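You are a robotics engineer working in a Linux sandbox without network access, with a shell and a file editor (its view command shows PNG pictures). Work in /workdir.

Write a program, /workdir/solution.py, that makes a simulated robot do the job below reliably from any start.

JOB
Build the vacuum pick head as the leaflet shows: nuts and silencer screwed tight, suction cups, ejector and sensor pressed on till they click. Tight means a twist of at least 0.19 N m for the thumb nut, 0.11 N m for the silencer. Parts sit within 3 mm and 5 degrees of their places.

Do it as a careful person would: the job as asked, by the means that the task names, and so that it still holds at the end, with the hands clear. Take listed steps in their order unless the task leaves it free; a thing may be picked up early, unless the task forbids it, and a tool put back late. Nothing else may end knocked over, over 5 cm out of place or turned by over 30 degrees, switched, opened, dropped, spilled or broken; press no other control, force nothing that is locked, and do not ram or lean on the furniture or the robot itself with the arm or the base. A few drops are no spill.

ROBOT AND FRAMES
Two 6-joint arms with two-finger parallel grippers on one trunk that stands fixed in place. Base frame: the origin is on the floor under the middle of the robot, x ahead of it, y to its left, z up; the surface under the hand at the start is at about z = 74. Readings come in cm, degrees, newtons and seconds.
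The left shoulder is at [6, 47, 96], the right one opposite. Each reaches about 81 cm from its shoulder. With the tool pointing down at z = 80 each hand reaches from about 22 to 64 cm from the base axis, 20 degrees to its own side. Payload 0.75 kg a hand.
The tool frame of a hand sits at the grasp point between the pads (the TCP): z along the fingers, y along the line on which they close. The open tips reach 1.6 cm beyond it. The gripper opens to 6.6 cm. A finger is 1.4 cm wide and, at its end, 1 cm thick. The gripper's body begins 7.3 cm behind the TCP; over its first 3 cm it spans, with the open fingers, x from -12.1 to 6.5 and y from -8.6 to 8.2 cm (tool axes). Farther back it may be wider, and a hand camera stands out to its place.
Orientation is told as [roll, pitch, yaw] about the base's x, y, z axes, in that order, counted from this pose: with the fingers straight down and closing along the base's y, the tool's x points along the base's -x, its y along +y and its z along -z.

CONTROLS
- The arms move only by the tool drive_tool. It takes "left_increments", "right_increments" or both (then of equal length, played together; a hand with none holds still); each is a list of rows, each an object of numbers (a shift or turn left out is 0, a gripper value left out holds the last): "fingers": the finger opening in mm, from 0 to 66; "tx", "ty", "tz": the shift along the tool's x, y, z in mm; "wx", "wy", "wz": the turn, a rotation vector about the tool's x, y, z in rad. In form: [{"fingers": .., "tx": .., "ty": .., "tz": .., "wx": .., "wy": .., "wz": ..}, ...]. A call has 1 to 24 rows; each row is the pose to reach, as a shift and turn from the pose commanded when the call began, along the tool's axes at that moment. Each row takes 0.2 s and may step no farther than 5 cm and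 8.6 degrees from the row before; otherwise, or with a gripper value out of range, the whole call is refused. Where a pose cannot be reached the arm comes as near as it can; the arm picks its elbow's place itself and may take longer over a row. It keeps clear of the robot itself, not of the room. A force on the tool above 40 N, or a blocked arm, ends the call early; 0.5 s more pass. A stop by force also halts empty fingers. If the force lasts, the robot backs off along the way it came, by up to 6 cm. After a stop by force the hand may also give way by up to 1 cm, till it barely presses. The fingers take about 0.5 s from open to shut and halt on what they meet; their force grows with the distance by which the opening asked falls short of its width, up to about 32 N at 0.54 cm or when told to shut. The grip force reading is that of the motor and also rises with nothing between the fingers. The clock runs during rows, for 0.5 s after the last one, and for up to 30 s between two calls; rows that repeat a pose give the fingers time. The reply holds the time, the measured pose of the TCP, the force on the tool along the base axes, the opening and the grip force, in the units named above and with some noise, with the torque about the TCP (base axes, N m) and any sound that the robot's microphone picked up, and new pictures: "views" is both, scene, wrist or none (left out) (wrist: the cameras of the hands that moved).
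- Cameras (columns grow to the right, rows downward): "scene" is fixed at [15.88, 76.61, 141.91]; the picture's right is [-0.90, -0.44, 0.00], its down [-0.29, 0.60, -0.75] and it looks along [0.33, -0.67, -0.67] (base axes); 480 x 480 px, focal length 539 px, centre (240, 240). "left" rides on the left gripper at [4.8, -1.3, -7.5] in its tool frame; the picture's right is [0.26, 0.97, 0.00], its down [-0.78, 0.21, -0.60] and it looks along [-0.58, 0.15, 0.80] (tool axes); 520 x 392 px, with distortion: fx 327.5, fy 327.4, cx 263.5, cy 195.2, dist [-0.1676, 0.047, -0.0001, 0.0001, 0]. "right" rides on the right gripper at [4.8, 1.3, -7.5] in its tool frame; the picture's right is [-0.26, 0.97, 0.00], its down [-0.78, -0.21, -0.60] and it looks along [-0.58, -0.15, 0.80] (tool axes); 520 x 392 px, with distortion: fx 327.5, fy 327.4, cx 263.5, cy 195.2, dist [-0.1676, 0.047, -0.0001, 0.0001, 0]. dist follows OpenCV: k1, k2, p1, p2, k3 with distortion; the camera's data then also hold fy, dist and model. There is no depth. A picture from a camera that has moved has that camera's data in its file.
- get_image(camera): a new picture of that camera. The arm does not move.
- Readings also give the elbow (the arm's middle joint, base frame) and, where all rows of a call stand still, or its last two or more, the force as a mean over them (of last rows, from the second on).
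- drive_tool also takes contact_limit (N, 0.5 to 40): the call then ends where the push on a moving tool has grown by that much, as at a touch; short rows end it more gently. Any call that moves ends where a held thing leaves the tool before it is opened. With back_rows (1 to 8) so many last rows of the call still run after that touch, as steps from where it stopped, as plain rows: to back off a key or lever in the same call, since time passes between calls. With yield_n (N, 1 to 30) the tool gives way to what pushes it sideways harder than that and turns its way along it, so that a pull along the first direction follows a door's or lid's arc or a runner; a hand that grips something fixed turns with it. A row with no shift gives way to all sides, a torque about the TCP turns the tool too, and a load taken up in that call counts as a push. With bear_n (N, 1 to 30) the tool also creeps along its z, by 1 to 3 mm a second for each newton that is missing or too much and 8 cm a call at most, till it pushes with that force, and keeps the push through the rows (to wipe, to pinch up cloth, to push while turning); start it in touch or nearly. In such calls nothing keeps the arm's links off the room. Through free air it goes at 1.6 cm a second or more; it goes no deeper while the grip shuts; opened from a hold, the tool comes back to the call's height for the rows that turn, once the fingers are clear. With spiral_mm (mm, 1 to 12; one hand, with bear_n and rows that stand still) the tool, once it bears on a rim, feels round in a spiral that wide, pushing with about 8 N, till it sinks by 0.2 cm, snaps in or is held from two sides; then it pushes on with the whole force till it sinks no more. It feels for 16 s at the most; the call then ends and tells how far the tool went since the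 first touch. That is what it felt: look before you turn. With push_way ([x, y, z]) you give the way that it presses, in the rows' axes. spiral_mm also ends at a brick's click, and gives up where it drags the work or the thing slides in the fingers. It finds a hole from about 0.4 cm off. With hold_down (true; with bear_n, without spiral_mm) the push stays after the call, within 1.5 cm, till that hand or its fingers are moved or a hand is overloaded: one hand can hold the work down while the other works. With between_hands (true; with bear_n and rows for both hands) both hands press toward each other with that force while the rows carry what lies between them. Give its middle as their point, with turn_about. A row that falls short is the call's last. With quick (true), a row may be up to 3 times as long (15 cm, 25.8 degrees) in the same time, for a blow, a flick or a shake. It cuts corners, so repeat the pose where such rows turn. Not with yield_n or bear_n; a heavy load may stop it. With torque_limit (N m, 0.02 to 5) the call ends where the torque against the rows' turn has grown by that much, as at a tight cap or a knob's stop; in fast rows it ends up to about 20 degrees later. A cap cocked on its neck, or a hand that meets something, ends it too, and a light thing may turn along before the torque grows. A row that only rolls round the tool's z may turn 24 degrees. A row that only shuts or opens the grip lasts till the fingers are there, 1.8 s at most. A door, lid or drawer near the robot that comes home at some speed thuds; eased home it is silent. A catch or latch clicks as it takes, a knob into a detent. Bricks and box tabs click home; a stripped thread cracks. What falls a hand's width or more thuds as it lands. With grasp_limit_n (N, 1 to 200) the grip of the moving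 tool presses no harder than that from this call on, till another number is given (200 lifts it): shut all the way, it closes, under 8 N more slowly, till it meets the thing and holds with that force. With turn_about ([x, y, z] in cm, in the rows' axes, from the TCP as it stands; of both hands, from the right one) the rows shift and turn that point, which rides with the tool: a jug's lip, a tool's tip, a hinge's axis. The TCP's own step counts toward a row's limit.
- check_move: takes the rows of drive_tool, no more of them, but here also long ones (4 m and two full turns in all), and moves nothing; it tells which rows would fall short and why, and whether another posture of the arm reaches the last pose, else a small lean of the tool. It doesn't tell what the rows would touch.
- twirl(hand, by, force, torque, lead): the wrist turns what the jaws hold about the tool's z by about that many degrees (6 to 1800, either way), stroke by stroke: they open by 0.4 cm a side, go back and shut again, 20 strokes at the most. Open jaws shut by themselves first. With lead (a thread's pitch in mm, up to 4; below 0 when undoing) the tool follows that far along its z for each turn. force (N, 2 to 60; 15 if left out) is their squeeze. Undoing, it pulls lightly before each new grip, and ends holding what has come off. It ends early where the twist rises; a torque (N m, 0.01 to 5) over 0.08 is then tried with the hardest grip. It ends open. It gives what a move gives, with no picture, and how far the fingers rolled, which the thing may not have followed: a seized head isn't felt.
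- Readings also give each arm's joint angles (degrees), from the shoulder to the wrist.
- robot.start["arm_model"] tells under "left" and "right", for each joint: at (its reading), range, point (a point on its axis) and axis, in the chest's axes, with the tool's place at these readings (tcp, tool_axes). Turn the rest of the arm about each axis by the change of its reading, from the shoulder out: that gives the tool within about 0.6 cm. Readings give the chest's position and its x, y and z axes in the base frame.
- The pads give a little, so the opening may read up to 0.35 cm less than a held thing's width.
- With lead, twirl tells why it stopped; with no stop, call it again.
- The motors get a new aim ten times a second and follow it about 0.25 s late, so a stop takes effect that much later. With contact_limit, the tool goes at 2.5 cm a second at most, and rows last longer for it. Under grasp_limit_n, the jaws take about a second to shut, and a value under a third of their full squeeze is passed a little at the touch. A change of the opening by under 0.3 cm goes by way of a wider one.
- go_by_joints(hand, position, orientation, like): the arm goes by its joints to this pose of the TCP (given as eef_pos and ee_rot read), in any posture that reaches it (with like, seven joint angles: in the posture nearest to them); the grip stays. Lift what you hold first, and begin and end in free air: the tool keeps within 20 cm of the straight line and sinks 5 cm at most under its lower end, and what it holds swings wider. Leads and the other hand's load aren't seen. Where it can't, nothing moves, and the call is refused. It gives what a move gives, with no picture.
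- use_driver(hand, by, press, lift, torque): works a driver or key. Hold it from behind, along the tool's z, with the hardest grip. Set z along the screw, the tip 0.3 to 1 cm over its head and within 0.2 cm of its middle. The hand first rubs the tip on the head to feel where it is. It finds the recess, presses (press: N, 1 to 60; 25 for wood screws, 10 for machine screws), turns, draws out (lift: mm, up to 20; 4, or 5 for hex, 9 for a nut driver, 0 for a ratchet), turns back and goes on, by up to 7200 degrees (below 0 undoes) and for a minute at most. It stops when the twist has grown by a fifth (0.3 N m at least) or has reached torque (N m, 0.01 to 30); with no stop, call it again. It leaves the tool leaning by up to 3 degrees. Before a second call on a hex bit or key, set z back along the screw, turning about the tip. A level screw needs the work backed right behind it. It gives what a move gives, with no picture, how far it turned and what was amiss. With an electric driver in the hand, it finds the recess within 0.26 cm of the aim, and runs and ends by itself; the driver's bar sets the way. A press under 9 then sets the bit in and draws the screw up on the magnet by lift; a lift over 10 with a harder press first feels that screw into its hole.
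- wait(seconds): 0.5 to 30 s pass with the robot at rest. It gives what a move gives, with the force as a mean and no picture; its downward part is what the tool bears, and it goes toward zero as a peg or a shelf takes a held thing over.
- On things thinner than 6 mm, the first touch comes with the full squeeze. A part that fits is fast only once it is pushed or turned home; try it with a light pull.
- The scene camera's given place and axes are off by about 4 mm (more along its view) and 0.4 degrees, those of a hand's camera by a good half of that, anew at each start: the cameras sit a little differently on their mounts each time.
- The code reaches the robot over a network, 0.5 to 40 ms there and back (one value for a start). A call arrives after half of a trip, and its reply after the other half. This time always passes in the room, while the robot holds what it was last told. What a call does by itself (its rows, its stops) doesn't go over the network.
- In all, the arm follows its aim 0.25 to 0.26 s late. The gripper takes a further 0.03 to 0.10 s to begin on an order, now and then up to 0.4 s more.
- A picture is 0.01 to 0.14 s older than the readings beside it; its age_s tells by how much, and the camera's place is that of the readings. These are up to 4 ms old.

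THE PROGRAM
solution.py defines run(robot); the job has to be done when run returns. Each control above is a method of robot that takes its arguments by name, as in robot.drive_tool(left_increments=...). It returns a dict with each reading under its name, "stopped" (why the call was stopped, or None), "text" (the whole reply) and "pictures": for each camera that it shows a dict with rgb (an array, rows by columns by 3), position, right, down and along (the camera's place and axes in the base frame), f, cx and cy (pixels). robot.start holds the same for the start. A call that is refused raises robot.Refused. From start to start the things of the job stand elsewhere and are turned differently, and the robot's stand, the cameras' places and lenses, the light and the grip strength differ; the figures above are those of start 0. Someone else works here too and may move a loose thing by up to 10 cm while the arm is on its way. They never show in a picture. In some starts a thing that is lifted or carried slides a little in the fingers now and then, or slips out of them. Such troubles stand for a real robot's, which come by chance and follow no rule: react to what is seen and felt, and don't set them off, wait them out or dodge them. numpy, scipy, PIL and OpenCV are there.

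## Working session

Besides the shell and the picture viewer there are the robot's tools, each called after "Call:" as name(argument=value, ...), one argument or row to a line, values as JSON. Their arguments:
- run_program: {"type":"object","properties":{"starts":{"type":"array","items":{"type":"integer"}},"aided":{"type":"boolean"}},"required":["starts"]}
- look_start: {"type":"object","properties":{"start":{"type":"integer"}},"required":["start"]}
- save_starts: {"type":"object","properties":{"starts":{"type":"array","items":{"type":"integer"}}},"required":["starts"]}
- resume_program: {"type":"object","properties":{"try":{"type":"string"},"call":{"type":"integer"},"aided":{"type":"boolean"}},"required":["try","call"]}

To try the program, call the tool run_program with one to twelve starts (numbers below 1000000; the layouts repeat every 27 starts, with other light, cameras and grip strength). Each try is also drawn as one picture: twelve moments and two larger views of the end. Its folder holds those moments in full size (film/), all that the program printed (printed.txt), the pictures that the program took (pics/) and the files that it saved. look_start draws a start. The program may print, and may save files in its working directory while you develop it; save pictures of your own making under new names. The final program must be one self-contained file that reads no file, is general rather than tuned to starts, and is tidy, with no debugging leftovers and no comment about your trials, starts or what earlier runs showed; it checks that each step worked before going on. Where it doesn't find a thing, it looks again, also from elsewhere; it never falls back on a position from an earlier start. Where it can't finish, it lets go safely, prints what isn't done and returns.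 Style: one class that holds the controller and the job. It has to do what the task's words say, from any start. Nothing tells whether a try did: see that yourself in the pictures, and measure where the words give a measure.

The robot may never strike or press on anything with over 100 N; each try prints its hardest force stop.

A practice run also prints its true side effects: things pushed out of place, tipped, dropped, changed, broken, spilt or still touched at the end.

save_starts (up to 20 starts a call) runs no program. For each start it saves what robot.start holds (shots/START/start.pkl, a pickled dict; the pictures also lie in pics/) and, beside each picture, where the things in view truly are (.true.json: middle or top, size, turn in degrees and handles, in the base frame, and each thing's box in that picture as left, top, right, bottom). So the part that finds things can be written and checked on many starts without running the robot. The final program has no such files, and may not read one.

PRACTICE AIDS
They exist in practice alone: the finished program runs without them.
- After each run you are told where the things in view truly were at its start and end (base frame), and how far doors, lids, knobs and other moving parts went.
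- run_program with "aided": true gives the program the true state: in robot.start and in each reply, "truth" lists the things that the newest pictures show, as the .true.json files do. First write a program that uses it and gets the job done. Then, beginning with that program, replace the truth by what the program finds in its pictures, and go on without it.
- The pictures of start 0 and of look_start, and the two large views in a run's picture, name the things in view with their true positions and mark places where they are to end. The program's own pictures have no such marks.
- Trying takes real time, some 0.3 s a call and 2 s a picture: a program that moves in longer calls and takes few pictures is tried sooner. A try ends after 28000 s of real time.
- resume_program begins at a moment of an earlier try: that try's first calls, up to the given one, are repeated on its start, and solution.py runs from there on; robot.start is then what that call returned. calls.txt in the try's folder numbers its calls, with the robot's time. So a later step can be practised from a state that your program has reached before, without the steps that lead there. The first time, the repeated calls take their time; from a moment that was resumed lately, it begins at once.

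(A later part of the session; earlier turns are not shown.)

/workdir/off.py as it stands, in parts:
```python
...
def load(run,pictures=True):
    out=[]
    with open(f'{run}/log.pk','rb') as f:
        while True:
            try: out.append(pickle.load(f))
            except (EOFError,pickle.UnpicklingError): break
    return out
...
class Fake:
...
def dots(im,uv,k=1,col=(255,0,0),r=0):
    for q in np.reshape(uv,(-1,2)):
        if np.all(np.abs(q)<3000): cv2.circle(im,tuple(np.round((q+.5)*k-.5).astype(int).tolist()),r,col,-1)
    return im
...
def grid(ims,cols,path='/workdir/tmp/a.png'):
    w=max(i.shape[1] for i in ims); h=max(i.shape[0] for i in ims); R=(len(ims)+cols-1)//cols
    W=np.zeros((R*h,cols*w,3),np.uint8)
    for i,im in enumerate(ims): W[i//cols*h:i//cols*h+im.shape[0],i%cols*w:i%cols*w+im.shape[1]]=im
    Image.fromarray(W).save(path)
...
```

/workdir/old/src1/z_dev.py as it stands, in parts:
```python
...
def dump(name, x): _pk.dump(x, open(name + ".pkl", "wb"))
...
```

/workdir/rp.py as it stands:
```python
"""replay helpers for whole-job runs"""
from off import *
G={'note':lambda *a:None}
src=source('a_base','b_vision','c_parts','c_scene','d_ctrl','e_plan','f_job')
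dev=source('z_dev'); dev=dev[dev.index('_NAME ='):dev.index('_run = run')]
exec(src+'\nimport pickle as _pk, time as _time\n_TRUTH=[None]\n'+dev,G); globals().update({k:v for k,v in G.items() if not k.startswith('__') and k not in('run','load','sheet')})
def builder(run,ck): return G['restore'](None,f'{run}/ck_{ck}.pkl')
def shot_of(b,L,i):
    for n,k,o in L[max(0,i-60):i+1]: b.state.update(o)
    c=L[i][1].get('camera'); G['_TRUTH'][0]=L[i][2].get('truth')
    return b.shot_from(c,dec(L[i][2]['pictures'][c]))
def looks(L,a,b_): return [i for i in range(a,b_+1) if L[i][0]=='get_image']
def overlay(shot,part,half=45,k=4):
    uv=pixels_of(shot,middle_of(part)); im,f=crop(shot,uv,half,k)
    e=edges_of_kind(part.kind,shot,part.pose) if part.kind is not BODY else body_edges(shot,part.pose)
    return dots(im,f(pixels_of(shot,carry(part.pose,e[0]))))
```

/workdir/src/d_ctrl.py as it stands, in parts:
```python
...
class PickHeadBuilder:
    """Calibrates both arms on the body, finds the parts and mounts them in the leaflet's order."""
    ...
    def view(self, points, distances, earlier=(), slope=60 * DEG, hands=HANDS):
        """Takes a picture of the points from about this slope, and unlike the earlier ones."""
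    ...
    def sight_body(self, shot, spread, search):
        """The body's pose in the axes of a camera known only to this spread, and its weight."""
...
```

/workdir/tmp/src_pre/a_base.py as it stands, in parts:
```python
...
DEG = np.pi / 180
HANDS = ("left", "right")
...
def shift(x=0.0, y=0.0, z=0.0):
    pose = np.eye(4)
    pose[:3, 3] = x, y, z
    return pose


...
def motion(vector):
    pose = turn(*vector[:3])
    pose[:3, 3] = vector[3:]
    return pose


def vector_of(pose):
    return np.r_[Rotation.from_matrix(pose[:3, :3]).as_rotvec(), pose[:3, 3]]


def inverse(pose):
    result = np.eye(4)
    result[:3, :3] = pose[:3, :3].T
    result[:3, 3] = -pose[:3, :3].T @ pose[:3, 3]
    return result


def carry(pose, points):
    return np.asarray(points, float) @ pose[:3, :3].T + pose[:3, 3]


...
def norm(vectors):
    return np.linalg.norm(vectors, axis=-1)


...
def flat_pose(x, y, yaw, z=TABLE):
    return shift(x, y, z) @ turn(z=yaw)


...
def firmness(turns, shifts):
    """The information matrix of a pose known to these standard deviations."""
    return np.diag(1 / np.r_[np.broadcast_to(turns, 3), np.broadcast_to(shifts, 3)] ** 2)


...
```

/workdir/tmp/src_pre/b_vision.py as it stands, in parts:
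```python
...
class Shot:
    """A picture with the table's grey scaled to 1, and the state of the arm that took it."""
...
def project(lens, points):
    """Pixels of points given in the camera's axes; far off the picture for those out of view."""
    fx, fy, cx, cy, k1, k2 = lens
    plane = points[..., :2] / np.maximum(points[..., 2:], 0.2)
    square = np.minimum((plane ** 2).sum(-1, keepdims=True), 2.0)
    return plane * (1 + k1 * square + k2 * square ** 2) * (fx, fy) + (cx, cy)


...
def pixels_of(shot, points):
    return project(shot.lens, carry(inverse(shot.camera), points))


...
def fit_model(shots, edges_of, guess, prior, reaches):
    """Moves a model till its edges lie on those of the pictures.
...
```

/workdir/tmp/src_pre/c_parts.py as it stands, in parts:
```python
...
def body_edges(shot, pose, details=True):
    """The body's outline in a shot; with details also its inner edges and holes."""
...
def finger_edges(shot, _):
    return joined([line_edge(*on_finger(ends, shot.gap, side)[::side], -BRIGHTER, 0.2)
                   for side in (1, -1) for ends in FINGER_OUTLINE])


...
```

```bash
cd /workdir && grep -a -H "calibrated" runs/0[23]*/notes.txt | python3 -c "
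import sys,re
import numpy as np
for l in sys.stdin:
    run=l.split('/')[1]; m=np.array(re.search(r'calibrated \d+ \[([^\]]*)\]',l).group(1).split(),float)
    if len(m)!=14 or m.max()>2.6: print(run,len(m),m.round(1).tolist(), re.sub(r'\s+',' ',l[l.index('[array'):].replace('array','')) if '[array' in l else '')
" | cut -c1-260; grep -a -c calibrated runs/0[23]*/notes.txt | wc -l; head -5 runs/038_start1012/notes.txt runs/038_start1015/notes.txt | cut -c1-250
```

```text
024_start11 14 [1.0, 1.4, 1.6, 1.5, 3.0, 1.7, 1.4, 1.0, 1.2, 2.2, 2.0, 1.7, 1.4, 1.1] [([-1.4 , 0.16, -0.03, 3.54, -0.31, -1.06]), ([ 1.21, -0.04, 0.15, -3.3 , 0.07, 1.14])] 
027_start20 14 [2.0, 2.2, 2.4, 1.4, 3.0, 1.6, 1.7, 1.2, 1.8, 1.6, 1.8, 0.9, 1.3, 0.8] [([ 0.05, -0.36, 0.63, -0.7 , -1.63, -0.87]), ([-0.51, -0.29, 0.17, 0.76, 0.19, 3.32])] 
027_start4 14 [0.9, 1.2, 1.0, 1.0, 1.1, 1.4, 1.1, 1.9, 1.2, 1.6, 2.2, 1.3, 2.5, 2.7] [([ 1.36, -0.06, -0.43, -1.33, 2.48, -2.62]), ([ 0.88, 0.04, -0.22, -0.27, -2.03, -0.76])] 
028_start20 14 [1.8, 2.5, 2.4, 1.4, 2.9, 1.4, 1.7, 1.2, 1.5, 1.4, 1.7, 0.8, 1.3, 0.8] [([ 0.05, -0.43, 0.73, -0.71, -1.65, -0.89]), ([-0.48, -0.25, 0.17, 0.72, 0.18, 3.31])] 
028_start3 14 [2.8, 2.2, 1.7, 2.1, 1.3, 1.1, 1.7, 1.5, 2.7, 2.6, 1.5, 2.5, 1.6, 1.0] [([-0.73, 0.07, -0.43, 0.53, -1.28, -2.04]), ([-0.38, -0.12, -0.07, -0.08, 0.37, -1.21])] 
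028_start4 14 [1.1, 1.2, 1.1, 1.2, 1.3, 1.4, 1.1, 2.0, 1.4, 1.6, 2.7, 2.0, 2.6, 1.9] [([ 1.39, -0.1 , -0.38, -1.33, 2.47, -2.57]), ([ 0.86, 0.09, -0.29, -0.27, -2.04, -0.75])] 
028_start7 15 [1.9, 0.8, 1.6, 1.3, 1.4, 1.9, 1.3, 1.0, 1.2, 0.9, 1.2, 1.5, 1.6, 1.8, 1.0] [([ 0.27, -0.21, -0.17, 1.14, 0.55, -1.55]), ([ 0.7 , -0.03, 0.17, -0.66, -2.85, -1.39])] 
029_start143 15 [1.3, 2.3, 1.6, 1.3, 1.4, 1.4, 0.9, 0.9, 0.5, 1.0, 0.9, 0.7, 1.2, 0.7, 1.3] [([ 1.25, -0.34, 0.01, -4.67, -1.42, 1.68]), ([-0.63, -0.2 , 0.19, -0.56, 0.48, -3.41])] 
029_start145 14 [1.8, 2.3, 2.0, 2.6, 2.5, 1.7, 1.9, 1.8, 0.7, 2.1, 1.7, 1.7, 1.4, 0.8] [([-0.27, 0.36, -0.11, 3.65, 1.59, 4.56]), ([ 2.59, 0.62, -0.91, -4.11, -2.38, -3.41])] 
030_start154 16 [0.6, 1.1, 1.1, 1.0, 1.1, 0.8, 1.1, 0.9, 1.5, 1.1, 1.6, 2.0, 1.8, 1.2, 1.4, 1.2] [([-0.66, 0.21, -0.27, 3.04, 0.94, -0.54]), ([ 1.22, -0.2 , 0.2 , -2.15, -1.56, 0.78])] 
030_start157 14 [2.4, 1.7, 2.6, 1.8, 2.5, 1.7, 1.9, 1.6, 1.1, 1.3, 1.6, 0.9, 1.0, 1.0] [([ 0.43, 0.36, 0.01, 1.13, 1.07, -0.58]), ([ 0.78, 0.17, -0.42, -0.5 , -1.31, 1.59])] 
030_start159 14 [2.1, 1.3, 2.6, 3.3, 1.7, 2.4, 1.6, 1.1, 1.5, 1.4, 0.9, 1.0, 1.2, 0.8] [([-0.34, 0.23, 0.03, 2.34, 0.64, 3.36]), ([-0.02, 0.06, -0.4 , 0.53, 0.3 , -0.35])] 
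031_start165 14 [1.3, 2.2, 2.2, 2.3, 2.6, 2.2, 1.4, 2.2, 3.0, 1.8, 1.8, 2.1, 1.4, 1.3] [([-0.77, -0.08, -0.24, 0.5 , -1.35, -2.04]), ([-0.31, -0.07, -0.08, -0.09, 0.37, -1.19])] 
031_start166 14 [1.2, 1.0, 1.1, 0.7, 2.1, 1.8, 1.4, 1.6, 1.4, 1.6, 2.4, 1.5, 2.7, 2.5] [([ 1.36, -0.06, -0.48, -1.33, 2.51, -2.62]), ([ 0.81, -0.07, -0.13, -0.21, -2.08, -0.83])] 
031_start168 14 [2.6, 2.0, 1.8, 2.5, 1.2, 1.8, 1.7, 0.7, 1.1, 1.2, 1.2, 1.5, 1.2, 0.8] [([-0.29, -0.2 , 0.14, -0.58, -0.68, -1.72]), ([ 1.32, 0.01, 0.35, -5.25, 0.68, -2.3 ])] 
031_start172 15 [2.0, 1.9, 1.1, 1.9, 2.2, 1.8, 1.3, 1.0, 1.2, 1.1, 1.8, 1.8, 1.4, 1.2, 1.4] [([-0.27, 0.23, -0.13, 3.63, 1.56, 4.48]), ([ 2.46, 0.53, -0.78, -4.06, -2.44, -3.6 ])] 
031_start184 14 [2.4, 1.7, 2.6, 2.3, 2.3, 1.5, 1.7, 1.6, 0.8, 1.1, 1.5, 0.9, 0.9, 0.9] [([ 0.42, 0.08, 0.26, 1.06, 0.88, -0.66]), ([ 0.76, 0.23, -0.46, -0.46, -1.31, 1.56])] 
034_start165 14 [1.2, 2.0, 2.0, 2.0, 2.7, 2.1, 1.6, 2.2, 2.8, 1.7, 2.2, 2.1, 1.4, 1.1] [([-0.79, -0.11, -0.21, 0.52, -1.35, -2.08]), ([-0.3 , -0.11, -0.04, -0.1 , 0.35, -1.18])] 
034_start172 15 [1.9, 1.9, 1.3, 1.9, 2.1, 1.8, 1.4, 1.0, 1.2, 1.4, 1.7, 1.6, 1.3, 1.2, 1.1] [([-0.26, 0.25, -0.15, 3.62, 1.56, 4.45]), ([ 2.46, 0.52, -0.78, -4.08, -2.4 , -3.63])] 
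034_start184 14 [2.6, 1.8, 2.8, 2.4, 2.3, 1.4, 1.8, 1.6, 0.7, 1.0, 1.2, 1.3, 0.6, 1.0] [([ 0.42, 0.12, 0.2 , 1.05, 0.9 , -0.64]), ([ 0.74, 0.18, -0.4 , -0.51, -1.35, 1.56])] 
034_start212 15 [0.9, 1.1, 1.5, 1.8, 1.8, 2.6, 1.4, 0.7, 1.1, 1.1, 1.2, 1.8, 1.4, 1.2, 0.7] [([ 2.54, -0.24, -0.07, -4.86, 0.96, -2.48]), ([-0.06, 0.1 , -0.47, 1.42, -2. , -1.52])] 
035_start145 14 [1.8, 2.8, 2.1, 3.1, 1.7, 3.7, 2.6, 1.7, 0.6, 2.0, 1.6, 1.9, 1.1, 1.2] [([-0.32, 0.54, -0.19, 3.65, 1.62, 4.61]), ([ 2.68, 0.63, -0.92, -4.13, -2.42, -3.35])] 
035_start157 14 [2.6, 2.0, 2.7, 2.3, 2.2, 1.6, 1.5, 1.6, 1.0, 1.4, 1.4, 0.8, 0.7, 1.0] [([ 0.5 , 0.05, 0.39, 1.06, 0.9 , -0.51]), ([ 0.86, 0.24, -0.55, -0.5 , -1.28, 1.68])] 
036_start157 14 [2.4, 1.7, 2.8, 2.0, 2.2, 1.9, 1.9, 1.6, 1.1, 1.3, 1.5, 0.6, 0.8, 1.0] [([ 0.46, 0.31, 0.04, 1.15, 1.05, -0.6 ]), ([ 0.76, 0.23, -0.52, -0.5 , -1.29, 1.57])] 
036_start229 14 [1.9, 1.4, 2.0, 2.2, 3.1, 1.6, 1.0, 1.7, 1.9, 2.2, 1.6, 1.8, 2.0, 1.6] [([-0.76, 0.16, -0.05, 1.02, -1.31, -3.1 ]), ([ 0.61, 0.37, -0.5 , -3.16, 1.71, 0.16])] 
038_start1002 14 [1.3, 2.4, 2.2, 2.1, 2.9, 2.4, 1.9, 2.2, 3.1, 2.1, 2.2, 1.4, 1.5, 2.2] [([-0.73, -0.12, -0.26, 0.52, -1.35, -2.04]), ([-0.37, -0.06, -0.12, -0.1 , 0.38, -1.21])] 
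038_start1004 14 [9.1, 6.0, 4.9, 10.1, 8.4, 15.3, 11.2, 2.3, 1.8, 2.4, 2.3, 1.9, 1.6, 1.5] [([ 0.37, -1.77, 0.37, 1.11, -0.07, 1.96]), ([-1.43, -0.4 , 0.24, 2.48, -0.57, -1.43])] 
038_start1004 15 [0.8, 1.2, 1.1, 0.8, 0.4, 1.0, 0.8, 2.3, 1.0, 1.9, 1.3, 1.9, 2.0, 0.6, 1.0] [([ 0.01, 0.16, -0.03, 0.71, 0.14, -0.05]), ([-0.69, -0.34, 0.3 , 2.45, -0.55, -1.41])] 
038_start1009 15 [1.7, 1.7, 1.2, 1.8, 2.2, 2.0, 1.2, 1.3, 1.2, 1.4, 1.9, 1.8, 1.6, 1.4, 1.4] [([-0.23, 0.27, -0.15, 3.65, 1.57, 4.54]), ([ 2.49, 0.5 , -0.78, -4.09, -2.44, -3.49])] 
038_start1013 14 [0.7, 0.6, 0.9, 1.8, 1.3, 1.2, 0.6, 4.1, 7.5, 3.7, 11.5, 5.8, 8.2, 3.5] [([ 0.05, -0.19, -0.25, -0.27, -0.18, 2.08]), ([-0.5 , -1.72, 1.33, -1.5 , 1.27, 1.16])] 
038_start1013 14 [1.0, 0.9, 0.9, 1.3, 0.7, 0.8, 0.7, 9.4, 2.2, 3.0, 6.1, 10.6, 3.3, 10.2] [([ 0.21, -0.12, -0.26, -0.32, -0.18, 2.07]), ([-0.21, -1.92, 1.56, -1.57, 1.14, 1.29])] 
038_start1013 14 [1.2, 1.6, 1.4, 1.3, 1.5, 1.1, 1.1, 7.0, 6.5, 5.8, 7.6, 8.1, 3.0, 2.7] [([ 0.57, -0.07, -0.31, -0.33, -0.11, 2.3 ]), ([-0.45, -1.13, 0.75, -1.25, 1.22, 0.86])] 
038_start1013 14 [0.6, 1.1, 0.9, 1.3, 0.8, 1.0, 0.8, 3.6, 4.0, 6.8, 2.8, 12.8, 4.0, 6.6] [([ 0.33, -0.17, -0.24, -0.31, -0.17, 2.23]), ([-0.45, -1.69, 1.18, -1.36, 1.06, 1.07])] 
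038_start1015 15 [2.1, 1.0, 0.8, 0.9, 1.7, 0.8, 1.5, 1.6, 0.5, 0.8, 0.8, 0.6, 0.3, 0.8, 0.8] [([ 0.18, -0.48, 0.48, -1.62, -0.8 , 3.65]), ([ 0.95, 0.06, -0.16, -4.05, 1.73, -0.56])] 
129
==> runs/038_start1012/notes.txt <==
[1] body [47.6 -6.4] -90.0 0.01
[1] SETBACK in calibration
[27] body [47.6 -6.8] -90.0 0.84
[65] calibrated 14 [2.16 1.34 1.72 1.49 2.54 1.2  1.84 1.51 2.02 1.72 1.89 1.5  1.07 0.55] [48.61 -8.21] -91.97 [array([-0.73,  0.13,  0.01,  1.02, -1.34, -3.08]), array([ 0.64,  0.39, -0.54, -3.14,  1.77,  0.21])]
[65] CK cal clock 145.0 cpu 32

==> runs/038_start1015/notes.txt <==
[1] body [40.4 -4. ] -90.0 0.37
[1] SETBACK in calibration
[27] body [40.4 -1.6] -96.0 0.73
[71] calibrated 15 [2.07 1.   0.85 0.86 1.67 0.78 1.54 1.65 0.48 0.8  0.84 0.63 0.33 0.8  0.81] [41.4  -3.38] -90.31 [array([ 0.18, -0.48,  0.48, -1.62, -0.8 ,  3.65]), array([ 0.95,  0.06, -0.16, -4.05,  1.73, -0.56])]
[71] CK cal clock 162.3 cpu 32
```

```bash
cd /workdir && cat > t82.py <<'E'
# calibration views of a run, refitted to the true body
from rp import *
run=sys.argv[1]; hand=sys.argv[2]; L=load(run)
b=PickHeadBuilder(Fake(L[0][2]))
body=[t for n,k,o in L for t in o.get('truth') or [] if 'body' in t['name']][0]
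print(body)
for c,p in L[0][2]['pictures'].items(): print(c,{k:v for k,v in p.items() if k not in ('rgb','position','right','down','along')})
print({h:vector_of(b.stated_mount[h]) for h in HANDS})
E
python3 t82.py runs/038_start1013 right; sed -n '/^def search_body/,/^def /p' src/c_scene.py
```

```text
{'name': 'pick head body', 'centre': [41.4, 7.9, 76.4], 'size': [29.0, 11.3, 4.8], 'yaw': -90.0, 'tilt': 0, 'foot_top_z': [74.0, 78.8]}
scene {'f': 481.6, 'cx': 240.0, 'cy': 240.0, 'age_s': 0.038}
right {'f': 327.5, 'cx': 263.5, 'cy': 195.2, 'fy': 327.4, 'dist': array([-0.17,  0.05, -0.  ,  0.  ,  0.  ]), 'model': 'radial', 'age_s': 0.024}
left {'f': 327.5, 'cx': 263.5, 'cy': 195.2, 'fy': 327.4, 'dist': array([-0.17,  0.05, -0.  ,  0.  ,  0.  ]), 'model': 'radial', 'age_s': 0.026}
{'left': array([-0.55, -0.42,  1.26,  4.82, -1.28, -7.56]), 'right': array([-0.45, -0.58,  1.76,  4.77,  1.36, -7.52])}
def search_body(shots, centre, radius, yaws, covered=False):
    """The flat pose near centre that best explains the blue and the black, and its merit.

    covered tells that the strip lies on the blue bar.
    """
    rgb, known = mosaic(shots, TABLE + 2.3)
    light = rgb.mean(2)
    tint = (rgb[..., 2] - rgb[..., 0]) / (3 * light + 0.3)
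    blue = tint - np.median(np.append(tint[known & (light > 0.7)], 0)) > 0.075
    dark = ~blue & (light < 0.7)

    def pattern(x, y):
        bar = outside(BAR, x, y)
        within = (bar < 0) * np.where(covered & (bar < -0.5), -0.2, 1)
        return [within - 0.3 * (abs(bar - 1.4) < 0.6), 0.4 * (outside(BLOCK, x, y) < 0)]

    return search_map([(2 * blue - 1) * known, (2 * dark - 1) * known], pattern, 16, yaws,
                      norm(map_points()[..., :2] - centre[:2]) < radius)


def view_cost(shot, point):
```

```bash
cd /workdir && for d in runs/0[23]*; do n=${d##*start}; if [ $((n%27)) = 14 ] || [ $((n%27)) = 5 ]; then echo -n "$d L$((n%27)) "; grep -a calibrated $d/notes.txt | tail -1| sed 's/  */ /g' | cut -c1-260; echo; fi; done | grep calibrated; grep -a -n "" runs/038_start1004/notes.txt | head -5 | cut -c1-250
cat > t82.py <<'E'
# calibration views of a run, with the body as the calibration fits it
from rp import *
run=sys.argv[1]; a,z=map(int,sys.argv[2:4]); L=load(run)
b=PickHeadBuilder(Fake(L[0][2]))
body=[t for n,k,o in L for t in o.get('truth') or [] if 'body' in t['name']][0]
b.body=flat_pose(*body['centre'][:2],body['yaw']*DEG); ims=[]
for i in looks(L,a,z):
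    s=shot_of(b,L,i)
    if s.hand is None: continue
    v=b.sight_body(s,np.linalg.inv(firmness(3*DEG,3.0)),True)
    t=[t for t in L[i][2].get('truth') or [] if 'body' in t['name']]
    im=view(s)
    if v:
        pose=s.camera@v[0][1]; e=body_edges(s,pose); dots(im,pixels_of(s,carry(pose,e[0])))
        print(i,s.hand,(s.joints/DEG).round(0),vector_of(inverse(b.body)@pose)*[57.3,57.3,57.3,1,1,1],t and (t[0]['centre'],t[0]['yaw']))
    else: print(i,s.hand,'none')
    ims.append(im)
grid(ims[-6:],3)
E
python3 t82.py runs/038_start1013 2 40
```

```text
runs/027_start14 L14 [45] calibrated 14 [1.17 0.64 0.8 1.46 0.89 1.57 0.63 1.62 1.46 2.24 1.5 0.98 1.21 0.91] [41.2 7.52] -90.78 [array([-0.58, -0.12, -0.32, -0.24, -0.17, 1.82]), array([-0.22, -0.2 , 0.49, -1.44, 1.66, 2.9 ])]
runs/027_start5 L5 [41] calibrated 14 [0.69 0.91 0.72 0.67 1.33 1.02 0.81 1.37 1.05 1.36 1.51 1.33 1.56 0.77] [30.16 8.84] 89.7 [array([-0.01, 0.23, -0.09, 0.69, 0.18, -0.16]), array([-0.67, -0.3 , 0.27, 2.47, -0.55, -1.36])]
runs/029_start140 L5 [42] calibrated 14 [0.59 0.9 1.47 1.28 1.37 0.96 0.68 1.28 1.1 1.8 1.54 1.43 0.76 0.75] [30.19 8.85] 89.73 [array([ 0.02, 0.11, -0.01, 0.73, 0.12, -0.01]), array([-0.71, -0.26, 0.21, 2.47, -0.54, -1.49])]
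runs/029_start149 L14 [43] calibrated 14 [0.5 1.19 0.87 1.98 1.09 0.79 0.81 1.17 1.62 0.86 1.66 1.03 1.5 0.88] [41.18 7.52] -90.69 [array([-0.56, 0.02, -0.4 , -0.26, -0.11, 1.9 ]), array([-0.21, -0.22, 0.52, -1.43, 1.65, 2.91])]
runs/030_start176 L14 [43] calibrated 14 [1.08 1.04 0.91 1.14 1.12 1.05 0.82 1.21 1.55 1.12 1.4 0.84 1.16 1.07] [41.22 7.49] -90.68 [array([-0.57, 0.02, -0.45, -0.24, -0.11, 1.81]), array([-0.24, -0.22, 0.51, -1.52, 1.7 , 2.79])]
runs/036_start230 L14 [44] calibrated 14 [1.09 1.01 0.66 2.41 1.37 1.23 1.08 1.44 1.51 0.79 1.2 1.25 1.11 1.12] [41.21 7.46] -90.7 [array([-0.6 , -0.08, -0.38, -0.24, -0.15, 1.78]), array([-0.25, -0.19, 0.5 , -1.43, 1.71, 2.77])]
runs/038_start1004 L5 [113] calibrated 15 [0.75 1.22 1.06 0.77 0.44 0.96 0.84 2.28 1. 1.88 1.28 1.89 1.96 0.63 1.02] [30.19 8.84] 89.65 [array([ 0.01, 0.16, -0.03, 0.71, 0.14, -0.05]), array([-0.69, -0.34, 0.3 , 2.45, -0.55, -1.41])]
runs/038_start1013 L14 [229] calibrated 14 [ 0.59 1.1 0.88 1.32 0.77 0.96 0.8 3.58 3.98 6.84 2.79 12.82 4.04 6.56] [41.76 8.09] -90.16 [array([ 0.33, -0.17, -0.24, -0.31, -0.17, 2.23]), array([-0.45, -1.69, 1.18, -1.36, 1.06, 1.07])]
1:[1] body [29.6  8.4] 90.0 0.92
2:[41] calibrated 14 [ 9.08  6.05  4.92 10.11  8.43 15.33 11.16  2.32  1.76  2.36  2.26  1.9   1.56  1.5 ] [30.93  8.63] 89.0 [array([ 0.37, -1.77,  0.37,  1.11, -0.07,  1.96]), array([-1.43, -0.4 ,  0.24,  2.48, -0.57, -1.43])]
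3:[41] SETBACK in calibration
4:[66] body [30.  8.] 90.0 0.85
5:[113] calibrated 15 [0.75 1.22 1.06 0.77 0.44 0.96 0.84 2.28 1.   1.88 1.28 1.89 1.96 0.63 1.02] [30.19  8.84] 89.65 [array([ 0.01,  0.16, -0.03,  0.71,  0.14, -0.05]), array([-0.69, -0.34,  0.3 ,  2.45, -0.55, -1.41])]
5 left [-65.  51.  43.  32.  84. 159.] [ 0.44 -0.17  1.5  -0.14  0.09 -0.05] ([41.4, 7.9, 76.4], -90.0)
8 left [-20. -11. 140. -62.  57.   8.] [-1.96  0.4   0.7  -0.51 -0.52 -0.61] ([41.4, 7.9, 76.4], -90.0)
10 left [-96.  19.  87.  35.  93. -49.] [ 0.93 -0.63  1.22 -0.59  0.36  0.23] ([41.4, 7.9, 76.4], -90.0)
12 left [-20.  10.  96. -26.  59. 132.] [-1.89  0.5   1.33 -0.32 -0.16 -0.02] ([41.4, 7.9, 76.4], -90.0)
16 left [ -18.   -4.  132.  -81.   31. -115.] [-1.36 -0.81  0.75  0.08 -0.35 -0.04] ([41.4, 7.9, 76.4], -90.0)
19 left [-21.  35.  78. -39.  85.  14.] [-1.1   1.29  1.09 -0.46 -0.29 -0.17] ([41.4, 7.9, 76.4], -90.0)
22 left [-65.  -7. 140.  83.  38.  19.] [-0.3  -1.01  0.81 -0.15  0.18  0.08] ([41.4, 7.9, 76.4], -90.0)
26 right [36. 50. 54. 49. 79. 36.] [ 2.38  3.2   0.17 -1.75  0.72  0.41] ([41.4, 7.9, 76.4], -90.0)
29 right [  94.   47.   38.  -48.   89. -135.] [-1.6  -1.12  2.86 -0.97 -0.74 -1.09] ([41.4, 7.9, 76.4], -90.0)
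31 right [ 74.  10. 111. -39.  53.  -9.] [-1.41  0.72  2.6  -1.72 -2.14 -0.95] ([41.4, 7.9, 76.4], -90.0)
33 right [  35.   52.   46.   38.   75. -127.] [ 2.05  3.09  0.82 -1.19 -0.27  0.19] ([41.4, 7.9, 76.4], -90.0)
35 right [  22.   30.   72.   39.   63. -161.] [ 2.7   1.81  0.64 -0.79  0.48 -0.23] ([41.4, 7.9, 76.4], -90.0)
38 right [ 90.  21.  89. -39.  37. 146.] [-0.13  0.4   2.07 -2.2  -0.22  0.17] ([41.4, 7.9, 76.4], -90.0)
40 right [ 38.  19. 105.  81.  23. 117.] [ 2.48 -0.21 -0.84  0.26  1.45 -0.67] ([41.4, 7.9, 76.4], -90.0)grep: runs/032_start221/notes.txt: No such file or directory
```

View /workdir/tmp/a.png

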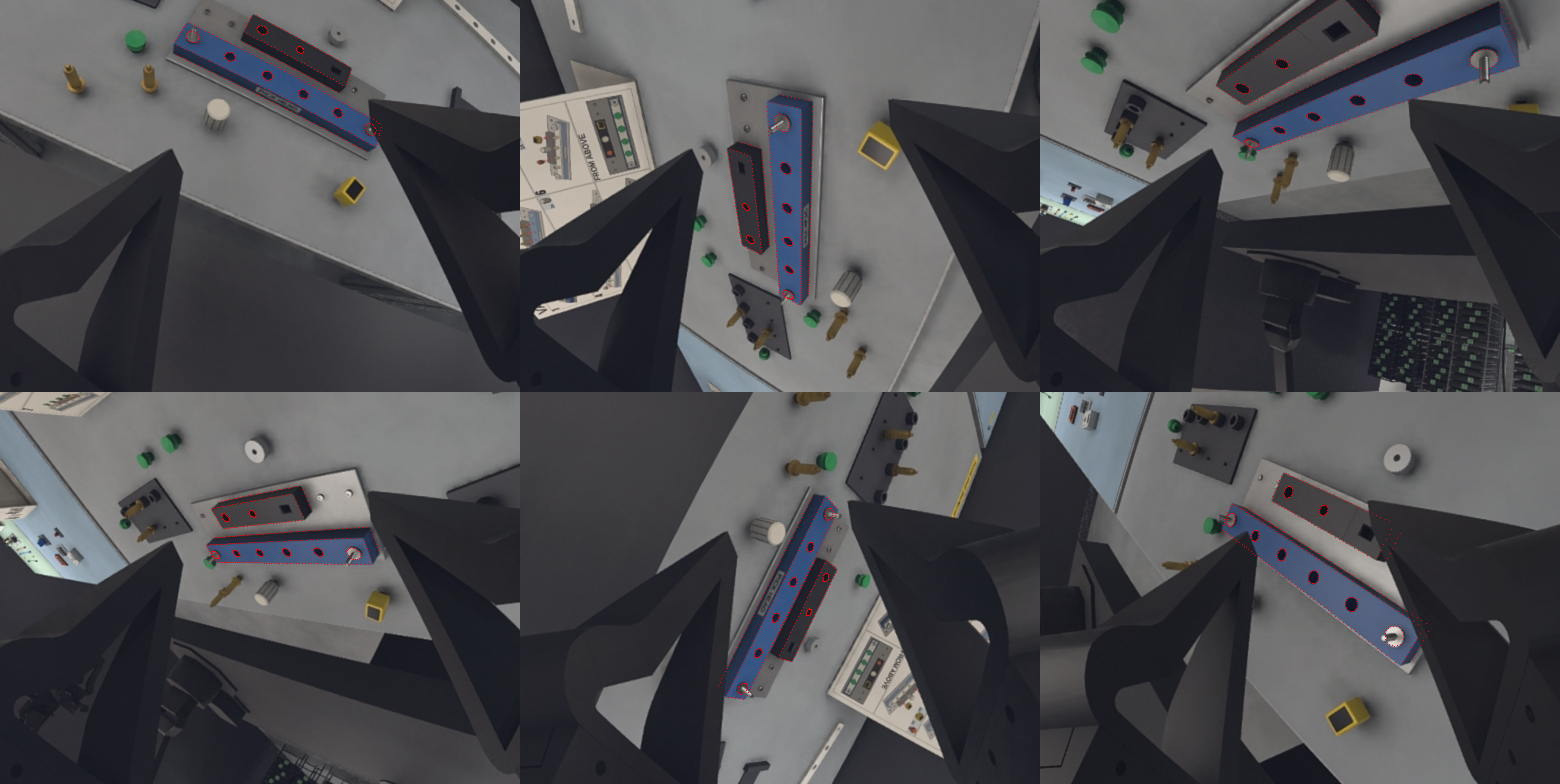

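```bash
cd /workdir && sed -n '/^FINGER/,/^def gripper_room/p' src/c_parts.py | head -90; cat > t83.py <<'E'
# finger fits of the calibration shots
from rp import *
run=sys.argv[1]; a,z=map(int,sys.argv[2:4]); L=load(run)
b=PickHeadBuilder(Fake(L[0][2])); ims=[]
for i in looks(L,a,z):
    s=shot_of(b,L,i)
    if s.hand is None: continue
    bare=replace(s,camera=np.eye(4),hidden=np.zeros_like(s.hidden))
    fit=fit_model([bare],finger_edges,inverse(b.mount[s.hand]),firmness(0.3*DEG,0.4),(14,8,4,2,2))
    print(i,s.hand,s.gap,vector_of(inverse(b.mount[s.hand])@inverse(fit.pose))*[57.3,57.3,57.3,1,1,1],round(fit.share,2),fit.count)
E
python3 t83.py runs/038_start1013 2 40; echo;  python3 t83.py runs/036_start230 2 44
```

```text
FINGER_OUTLINE = (((1.539, 1.779, -2.0), (0.812, 0.213, 1.627)),
                  ((0.526, -0.007, 1.627), (-0.158, -0.013, 1.62)),
                  ((-0.158, -0.013, 1.62), (-2.206, 0.559, -4.0)))
FINGER_BLADE = np.array([(0.82, 0, 1.63), (0.82, 0.21, 1.63), (-0.16, 0, 1.63),
                         (-0.16, 0.2, 1.63), (1.95, 2.65, -4.0), (2.2, 0.6, -4.3),
                         (-3.2, 0.8, -6.7), (-3.2, 2.6, -6.7), (1.0, 2.6, -6.7)])
FINGER_KNUCKLE = np.array([(1.65 + 1.15 * np.cos(a), y, -4.9 + 1.15 * np.sin(a))
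                           for a in np.arange(12) * np.pi / 6 for y in (0.7, 2.7)]
                          + [(x, y, -7.0) for x in (0.0, 2.2) for y in (0.85, 2.7)])
FINGER_FACES = [ConvexHull(piece).equations for piece in (FINGER_BLADE, FINGER_KNUCKLE)]
# Rows of z, lowest x, highest x and thickness.
FINGER_SECTIONS = np.array([(-7.3, -3.2, 2.4, 2.7), (-5.8, -2.9, 2.8, 2.7), (-4.5, -2.4, 2.8, 2.7),
                            (-3.2, -1.9, 1.9, 2.3), (-2.0, -1.5, 1.6, 1.8), (-1.0, -1.1, 1.35, 1.4),
                            (-0.2, -0.8, 1.2, 1.1), (0.5, -0.55, 1.05, 0.85),
                            (1.1, -0.35, 0.95, 0.65), (1.62, -0.2, 0.85, 0.5)])
# Rows of x, y, z and radius: rail, camera, counterweight and wrist.
PALM_BALLS = np.array([(x, y, -8.7, 1.5) for x in (-1.0, 1.0) for y in np.linspace(-7.2, 7.2, 9)]
                      + [(5.3, y, -8.3, 1.4) for y in (-1.3, 0.0, 1.3)]
                      + [(x, y, -11.7, 2.3) for x in (-10.0, -7.0, -4.0) for y in (-0.8, 0.8)]
                      + [(-1.0, 0.0, z, 4.3) for z in (-13.0, -17.0, -21.0)])


def on_finger(points, gap, side):
    return np.add(points, (0, gap / 2, 0)) * (1, side, 1)


def finger_edges(shot, _):
    return joined([line_edge(*on_finger(ends, shot.gap, side)[::side], -BRIGHTER, 0.2)
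                   for side in (1, -1) for ends in FINGER_OUTLINE])


def finger_mask(lens, shape, mount, gap, margin):
    mask = np.zeros(shape, np.uint8)
    for side in (1, -1):
        for piece in (FINGER_BLADE, FINGER_KNUCKLE):
            corners = carry(inverse(mount), on_finger(piece, gap, side))
            between = np.linspace(corners[:, None], corners[None], 5).reshape(-1, 3)
            paint_hull(mask, project(lens, between))
    return grown(mask, margin)


def edges_past_fingers(kind, shot, pose):
    """The edges of a part between the fingers that these do not hide, all in the tool's axes.

    A stem shows little of its tint there, since brass mirrors the dark fingers.
    """
    points, tangents, steps = edges_of_kind(kind, shot, pose)
    rays = np.linspace(carry(pose, points), shot.camera[:3, 3], 40)[1:30]
    rays[..., 1] = np.abs(rays[..., 1]) - shot.gap / 2
    inside = [(rays @ faces[:, :3].T + faces[:, 3]).max(-1) < 0.03 for faces in FINGER_FACES]
    return chosen((points, tangents, steps * (kind is not STEM)), ~np.any(inside, (0, 1)))


def finger_points(narrow, wide):
    """Points round the room that the fingers take between these two openings."""
    return np.array([(x, side * y, z) for z, low, high, thick in FINGER_SECTIONS
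                     for x in np.linspace(low, high, 2 + int((high - low) / 1.1))
                     for y in (narrow / 2, (narrow + wide) / 4 + thick / 2, wide / 2 + thick)
                     for side in (1, -1)])


def gripper_room(tools, narrow, wide, things, most, load=()):
5 left 6.57 [0.04 0.13 0.13 0.1  0.04 0.27] 0.99 105
8 left 6.57 [0.02 0.15 0.13 0.1  0.04 0.27] 0.98 104
10 left 6.57 [0.03 0.1  0.1  0.11 0.04 0.27] 0.96 102
12 left 6.57 [0.03 0.19 0.14 0.09 0.04 0.27] 0.89 94
16 left 6.57 [0.02 0.14 0.12 0.1  0.04 0.27] 0.92 98
19 left 3.97 [0.12 0.15 0.12 0.1  0.04 0.31] 0.96 102
22 left 3.97 [0.12 0.19 0.08 0.09 0.04 0.32] 1.0 106
26 right 6.61 [ 0.   -1.72  1.23  0.26 -0.33  0.72] 0.92 97
29 right 6.61 [-0.22 -1.33  1.26  0.19 -0.34  0.66] 0.75 79
31 right 6.61 [-0.02 -1.75  1.24  0.26 -0.33  0.72] 0.93 99
33 right 6.61 [-0.2  -1.32  1.31  0.19 -0.34  0.67] 0.69 73
35 right 6.61 [ 0.29 -0.1   0.18 -0.04 -0.14  0.53] 0.63 67
38 right 4.01 [ 0.25  0.02  0.06 -0.14 -0.19  0.84] 0.75 80
40 right 4.01 [ 0.18 -0.24  0.25 -0.33  0.19 -0.59] 0.98 104

5 left 6.59 [-0.04  0.14  0.03  0.02  0.16 -0.05] 1.0 106
8 left 6.59 [-0.04  0.14  0.03  0.02  0.15 -0.04] 0.95 101
10 left 6.59 [-0.04  0.12 -0.04  0.02  0.15 -0.04] 0.97 103
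12 left 6.59 [-0.1   0.19  0.01  0.    0.14 -0.04] 0.87 92
16 left 6.59 [-0.09  0.14 -0.01  0.02  0.15 -0.05] 0.93 99
19 left 4.03 [ 0.05  0.16  0.05  0.02  0.19 -0.13] 0.96 102
22 left 4.03 [ 0.02  0.19 -0.04  0.01  0.18 -0.13] 1.0 106
26 right 6.59 [ 0.01 -0.01  0.12  0.12  0.24 -0.25] 0.98 104
29 right 6.59 [ 0.01  0.01  0.12  0.12  0.25 -0.25] 0.99 105
32 right 6.59 [ 0.01 -0.02  0.11  0.13  0.24 -0.25] 0.93 99
34 right 6.59 [ 0.02 -0.02  0.13  0.13  0.24 -0.25] 0.93 99
38 right 6.59 [ 0.03 -0.03  0.11  0.13  0.25 -0.25] 0.93 99
40 right 4.01 [ 0.07 -0.03  0.13  0.13  0.26 -0.29] 0.91 96
44 right 4.01 [ 0.06 -0.01  0.13  0.12  0.26 -0.29] 0.92 97
```

```bash
cd /workdir && cat > t84.py <<'E'
# cache of calibration shots with the calibrated mounts
from rp import *
def first(run,n):
    out=[]
    with open(f'{run}/log.pk','rb') as f:
        try:
            while len(out)<n: out.append(pickle.load(f))
        except EOFError: pass
    return out
out=[]
for p in sorted(glob.glob('runs/03[0468]*/ck_cal.pkl')):
    run=p[:-11]
    if not os.path.exists(run+'/log.pk'): continue
    d=pickle.load(open(p,'rb')); L=first(run,44); b=PickHeadBuilder(Fake(L[0][2]))
    print(run,[ (vector_of(inverse(b.stated_mount[h])@d['mount'][h])*[57.3,57.3,57.3,1,1,1]).round(2).tolist() for h in HANDS])
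    idx=looks(L,2,len(L)-1)
    for i in idx[::3]:
        s=shot_of(b,L,i)
        if s.hand: out.append((run,i,s.hand,(s.rgb*100).clip(0,255).astype(np.uint8),s.lens,s.gap,d['mount'][s.hand]))
pickle.dump(out,open('tmp/fingers.pkl','wb')); print(len(out))
E
python3 t84.py
```

```text
runs/030_start156 [[0.17, 0.43, 0.3, 0.05, 0.1, -0.03], [-0.02, 0.04, -0.07, 0.05, 0.18, 0.5]]
runs/034_start162 [[0.07, 0.06, 0.2, -0.01, -0.03, 0.02], [-0.11, 0.09, 0.06, -0.13, -0.07, -0.03]]
runs/034_start165 [[0.14, -0.08, -0.07, -0.15, -0.03, 0.45], [0.14, -0.25, -0.19, 0.01, 0.02, -0.49]]
runs/034_start169 [[-0.03, 0.26, 0.15, -0.06, 0.04, 0.54], [0.29, -0.12, -0.03, 0.15, 0.23, 0.38]]
runs/034_start171 [[-0.08, 0.04, -0.05, 0.06, -0.03, 0.12], [-0.25, 0.35, 0.1, 0.05, 0.38, -0.09]]
runs/034_start172 [[-0.08, 0.3, 0.05, -0.01, -0.05, -0.23], [-0.32, 0.13, -0.07, -0.04, -0.08, -0.3]]
runs/034_start184 [[-0.37, 0.28, 0.0, 0.11, -0.02, -0.31], [-0.05, 0.13, 0.17, -0.02, -0.06, 0.06]]
runs/034_start201 [[-0.35, 0.03, 0.09, 0.14, -0.06, -0.02], [0.24, 0.14, 0.15, 0.14, -0.06, 0.19]]
runs/034_start202 [[0.01, 0.23, -0.1, 0.05, -0.35, 0.23], [0.28, 0.04, 0.03, 0.23, 0.04, -0.1]]
runs/034_start204 [[0.11, 0.08, -0.03, 0.08, 0.08, 0.11], [-0.16, 0.03, 0.05, 0.04, -0.09, -0.33]]
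runs/034_start206 [[-0.28, 0.17, 0.3, -0.31, 0.15, -0.13], [-0.2, 0.35, 0.28, -0.01, -0.2, 0.38]]
runs/034_start207 [[0.18, 0.05, 0.05, -0.17, -0.1, 0.25], [-0.23, -0.06, 0.02, 0.16, 0.21, -0.18]]
runs/034_start212 [[-0.03, 0.26, 0.24, -0.03, -0.17, 0.14], [-0.2, -0.19, 0.06, -0.36, -0.06, 0.38]]
runs/036_start141 [[-0.06, 0.07, -0.1, -0.24, 0.12, -0.05], [-0.1, 0.01, 0.14, 0.02, 0.27, -0.01]]
runs/036_start150 [[-0.17, 0.15, 0.0, 0.32, 0.08, -0.03], [0.09, -0.02, 0.06, 0.1, 0.05, 0.18]]
runs/036_start152 [[-0.29, 0.34, 0.13, -0.04, -0.16, -0.18], [-0.18, 0.08, 0.12, -0.09, 0.08, -0.15]]
runs/036_start157 [[-0.07, 0.25, -0.03, 0.23, 0.29, 0.6], [-0.04, -0.1, 0.08, -0.01, 0.21, 0.05]]
runs/036_start177 [[-0.27, 0.29, 0.12, 0.02, -0.08, -0.33], [-0.02, 0.29, 0.29, 0.15, -0.0, 0.39]]
runs/036_start228 [[-0.21, -0.02, -0.17, -0.04, 0.05, -0.45], [-0.19, 0.17, -0.02, 0.02, -0.13, -0.04]]
runs/036_start229 [[0.14, 0.24, 0.03, -0.05, -0.08, 0.22], [0.01, 0.08, -0.03, 0.14, 0.13, 0.28]]
runs/036_start230 [[-0.03, -0.06, -0.12, 0.05, 0.15, -0.08], [-0.02, 0.09, 0.15, 0.11, 0.23, -0.26]]
runs/038_start1000 [[-0.29, 0.12, 0.09, 0.0, -0.03, -0.0], [0.08, -0.02, -0.04, -0.08, 0.01, 0.32]]
runs/038_start1002 [[0.26, 0.04, -0.02, -0.02, -0.18, 0.18], [0.21, 0.05, 0.06, 0.05, 0.02, 0.02]]
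runs/038_start1003 [[0.05, 0.17, 0.05, -0.24, -0.35, 0.07], [0.02, -0.05, -0.02, 0.09, -0.01, 0.0]]
runs/038_start1004 [[-0.24, 0.29, 0.07, 0.28, -0.13, -0.4], [-0.19, -0.08, -0.18, -0.02, 0.08, -0.16]]
runs/038_start1005 [[0.21, 0.23, -0.09, -0.03, -0.17, 0.37], [-0.09, 0.32, 0.09, 0.01, 0.08, 0.06]]
runs/038_start1009 [[0.02, 0.01, -0.13, -0.03, 0.21, -0.54], [-0.03, 0.24, 0.22, 0.05, 0.14, -0.01]]
runs/038_start1011 [[-0.05, 0.01, 0.02, 0.18, -0.08, 0.39], [-0.13, 0.06, 0.01, 0.24, 0.14, 0.22]]
runs/038_start1012 [[0.06, 0.21, -0.09, 0.19, 0.11, 0.01], [0.14, 0.14, 0.19, 0.07, 0.07, -0.2]]
runs/038_start1014 [[-0.08, 0.16, 0.02, -0.18, 0.23, -0.12], [-0.06, -0.13, -0.11, 0.03, -0.1, 0.06]]
runs/038_start1015 [[0.1, 0.0, 0.04, 0.08, 0.08, 0.01], [0.18, -0.3, -0.12, 0.19, 0.01, 0.12]]
runs/038_start1018 [[0.39, 0.04, -0.06, 0.01, 0.09, 0.39], [-0.14, 0.07, 0.3, -0.0, -0.13, -0.32]]
171
```

```bash
cd /workdir && cat > t85.py <<'E'
from rp import *
D=pickle.load(open('tmp/fingers.pkl','rb')); rng=np.random.default_rng(1)
def old(bare,mount): return fit_model([bare],finger_edges,inverse(mount),firmness(0.3*DEG,0.4),(14,8,4,2,2))
def multi(starts,reaches):
    def f(bare,mount):
        fits=[fit_model([bare],finger_edges,inverse(mount@shift(*s)),firmness(0.03*DEG,0.4),reaches) for s in starts]
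        best=max(fits,key=lambda f:f.count)
        return fit_model([bare],finger_edges,best.pose,firmness(0.3*DEG,0.4),(4,2,2))
    return f
A=list(product((-0.25,0.25),(-0.25,0.25),(-0.45,0.45)))+[(0,0,0)]
B=list(product((-0.35,0,0.35),(-0.35,0,0.35),(-0.6,0,0.6)))
M={'old':old,'A':multi(A,(14,8,4,2)),'B':multi(B,(10,5,2))}
R={k:[] for k in M}; T={k:0 for k in M}
for run,i,h,rgb,lens,gap,mount in D:
    bare=Shot(rgb.astype(np.float32)/100,lens,np.eye(4),np.zeros(rgb.shape[:2],np.uint8),h,gap=gap)
    for _ in range(2):
        e=rng.normal(size=6)*np.r_[[0.2*DEG]*3,0.15,0.15,0.3]*1.5
        for k,f in M.items():
            t=time.process_time(); fit=f(bare,mount@motion(e)); T[k]+=time.process_time()-t
            v=vector_of(inverse(mount)@inverse(fit.pose)); R[k].append((norm(v[3:]),norm(v[:3])/DEG,fit.share,norm(e[3:5])))
for k,r in R.items():
    r=np.array(r); bad=r[:,0]>0.22
    print(k,'n',len(r),'bad',bad.sum(),'bad&accepted',(bad&(r[:,2]>=0.6)).sum(),'good share pct',np.percentile(r[~bad,2],[1,5,50]),'bad shares',np.sort(r[bad,2])[::-1][:12],'err',np.percentile(r[~bad,0],[50,95]),'t',round(T[k]/len(r),3))
E
python3 t85.py
```

```text
old n 342 bad 106 bad&accepted 47 good share pct [0.74 0.84 0.98] bad shares [0.94 0.94 0.93 0.93 0.92 0.92 0.92 0.92 0.92 0.92 0.92 0.92] err [0.04 0.08] t 0.013
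A n 342 bad 13 bad&accepted 12 good share pct [0.74 0.82 0.98] bad shares [0.91 0.89 0.88 0.86 0.86 0.84 0.8  0.77 0.76 0.65 0.64 0.63] err [0.04 0.08] t 0.103
B n 342 bad 14 bad&accepted 13 good share pct [0.71 0.82 0.98] bad shares [0.91 0.9  0.89 0.88 0.88 0.86 0.86 0.84 0.76 0.75 0.69 0.69] err [0.04 0.08] t 0.218
```

```bash
cd /workdir && cat > t86.py <<'E'
from rp import *
D=pickle.load(open('tmp/fingers.pkl','rb')); rng=np.random.default_rng(1)
def multi(starts,reaches):
    def f(bare,mount):
        fits=[fit_model([bare],finger_edges,inverse(mount@shift(*s)),firmness(0.03*DEG,0.4),reaches) for s in starts]
        best=max(fits,key=lambda f:f.count)
        return fit_model([bare],finger_edges,best.pose,firmness(0.3*DEG,0.4),(4,2,2))
    return f
A=list(product((-0.25,0.25),(-0.25,0.25),(-0.45,0.45)))+[(0,0,0)]
f=multi(A,(14,8,4,2)); ims=[]
for run,i,h,rgb,lens,gap,mount in D:
    bare=Shot(rgb.astype(np.float32)/100,lens,np.eye(4),np.zeros(rgb.shape[:2],np.uint8),h,gap=gap)
    for _ in range(2):
        e=rng.normal(size=6)*np.r_[[0.2*DEG]*3,0.15,0.15,0.3]*1.5
        fit=f(bare,mount@motion(e)); v=vector_of(inverse(mount)@inverse(fit.pose))
        if norm(v[3:])>0.22:
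            true=fit_model([bare],finger_edges,inverse(mount),firmness(0.3*DEG,0.4),(4,2,2))
            print(run,i,h,gap,'e',e*[57,57,57,1,1,1],'v',v*[57,57,57,1,1,1],fit.count,'true',true.count)
            im=view(bare,1,250); dots(im,project(lens,carry(fit.pose,finger_edges(bare,0)[0]))); dots(im,project(lens,carry(true.pose,finger_edges(bare,0)[0])),col=(0,255,0)); ims.append(im)
grid(ims[:6],3)
E
python3 t86.py
```

```text
runs/034_start171 22 right 4.01 e [-0.19  0.1  -0.73  0.7  -0.16 -0.33] v [ 0.11  0.27 -0.56  0.12  0.52 -1.37] 61 true 93
runs/034_start212 29 left 6.6 e [ 0.38 -0.04 -0.21 -0.02 -0.59 -0.8 ] v [ 0.04 -0.02  0.02  0.03 -0.46  0.48] 67 true 106
runs/036_start141 10 right 6.58 e [ 0.34 -0.45  0.   -0.49 -0.11  0.31] v [ 0.02 -0.33  0.05 -0.14 -0.13  0.74] 80 true 86
runs/036_start150 38 right 4.0 e [ 0.26 -0.02 -0.63 -0.18  0.08 -0.22] v [ 0.3   0.88 -0.79 -0.29 -0.16  0.77] 89 true 89
runs/038_start1000 21 right 4.02 e [ 0.14 -0.16  0.36  0.02  0.26  1.05] v [ 0.08 -0.36  0.06 -0.08 -0.14  0.72] 82 true 103
runs/038_start1003 30 left 6.57 e [ 0.12  0.38  0.65  0.64  0.3  -0.52] v [ 0.15 -1.06  0.84  0.4  -0.15  0.74] 90 true 97
runs/038_start1003 30 left 6.57 e [-0.12  0.07  0.62  0.15  0.27 -0.08] v [ 0.13 -1.14  0.82  0.41 -0.15  0.74] 90 true 97
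runs/038_start1004 4 left 6.59 e [ 0.05 -0.12 -0.09 -0.17 -0.35 -0.42] v [ 0.14 -0.21  0.24  0.11  0.1  -0.19] 69 true 70
runs/038_start1004 4 left 6.59 e [ 0.1  -0.35 -0.19  0.37  0.25 -0.31] v [ 0.18 -0.42  0.41  0.2   0.18 -0.37] 67 true 70
runs/038_start1004 39 right 4.01 e [ 0.11  0.42 -0.06 -0.09  0.25 -0.57] v [ 0.03  1.14 -0.88 -0.32 -0.2   0.81] 94 true 74
runs/038_start1004 39 right 4.01 e [-0.37 -0.42 -0.05  0.09 -0.02  0.25] v [-0.11  0.93 -0.81 -0.29 -0.22  0.81] 93 true 74
runs/038_start1011 22 right 3.99 e [-0.04 -0.03 -0.51  0.15 -0.03  0.77] v [ 0.1   0.96 -0.76 -0.29 -0.21  0.78] 96 true 92
runs/038_start1011 42 left 3.99 e [-0.1   0.44  0.   -0.19  0.27  1.16] v [ 0.05  0.43 -0.03  0.06 -0.15  0.83] 84 true 88
```

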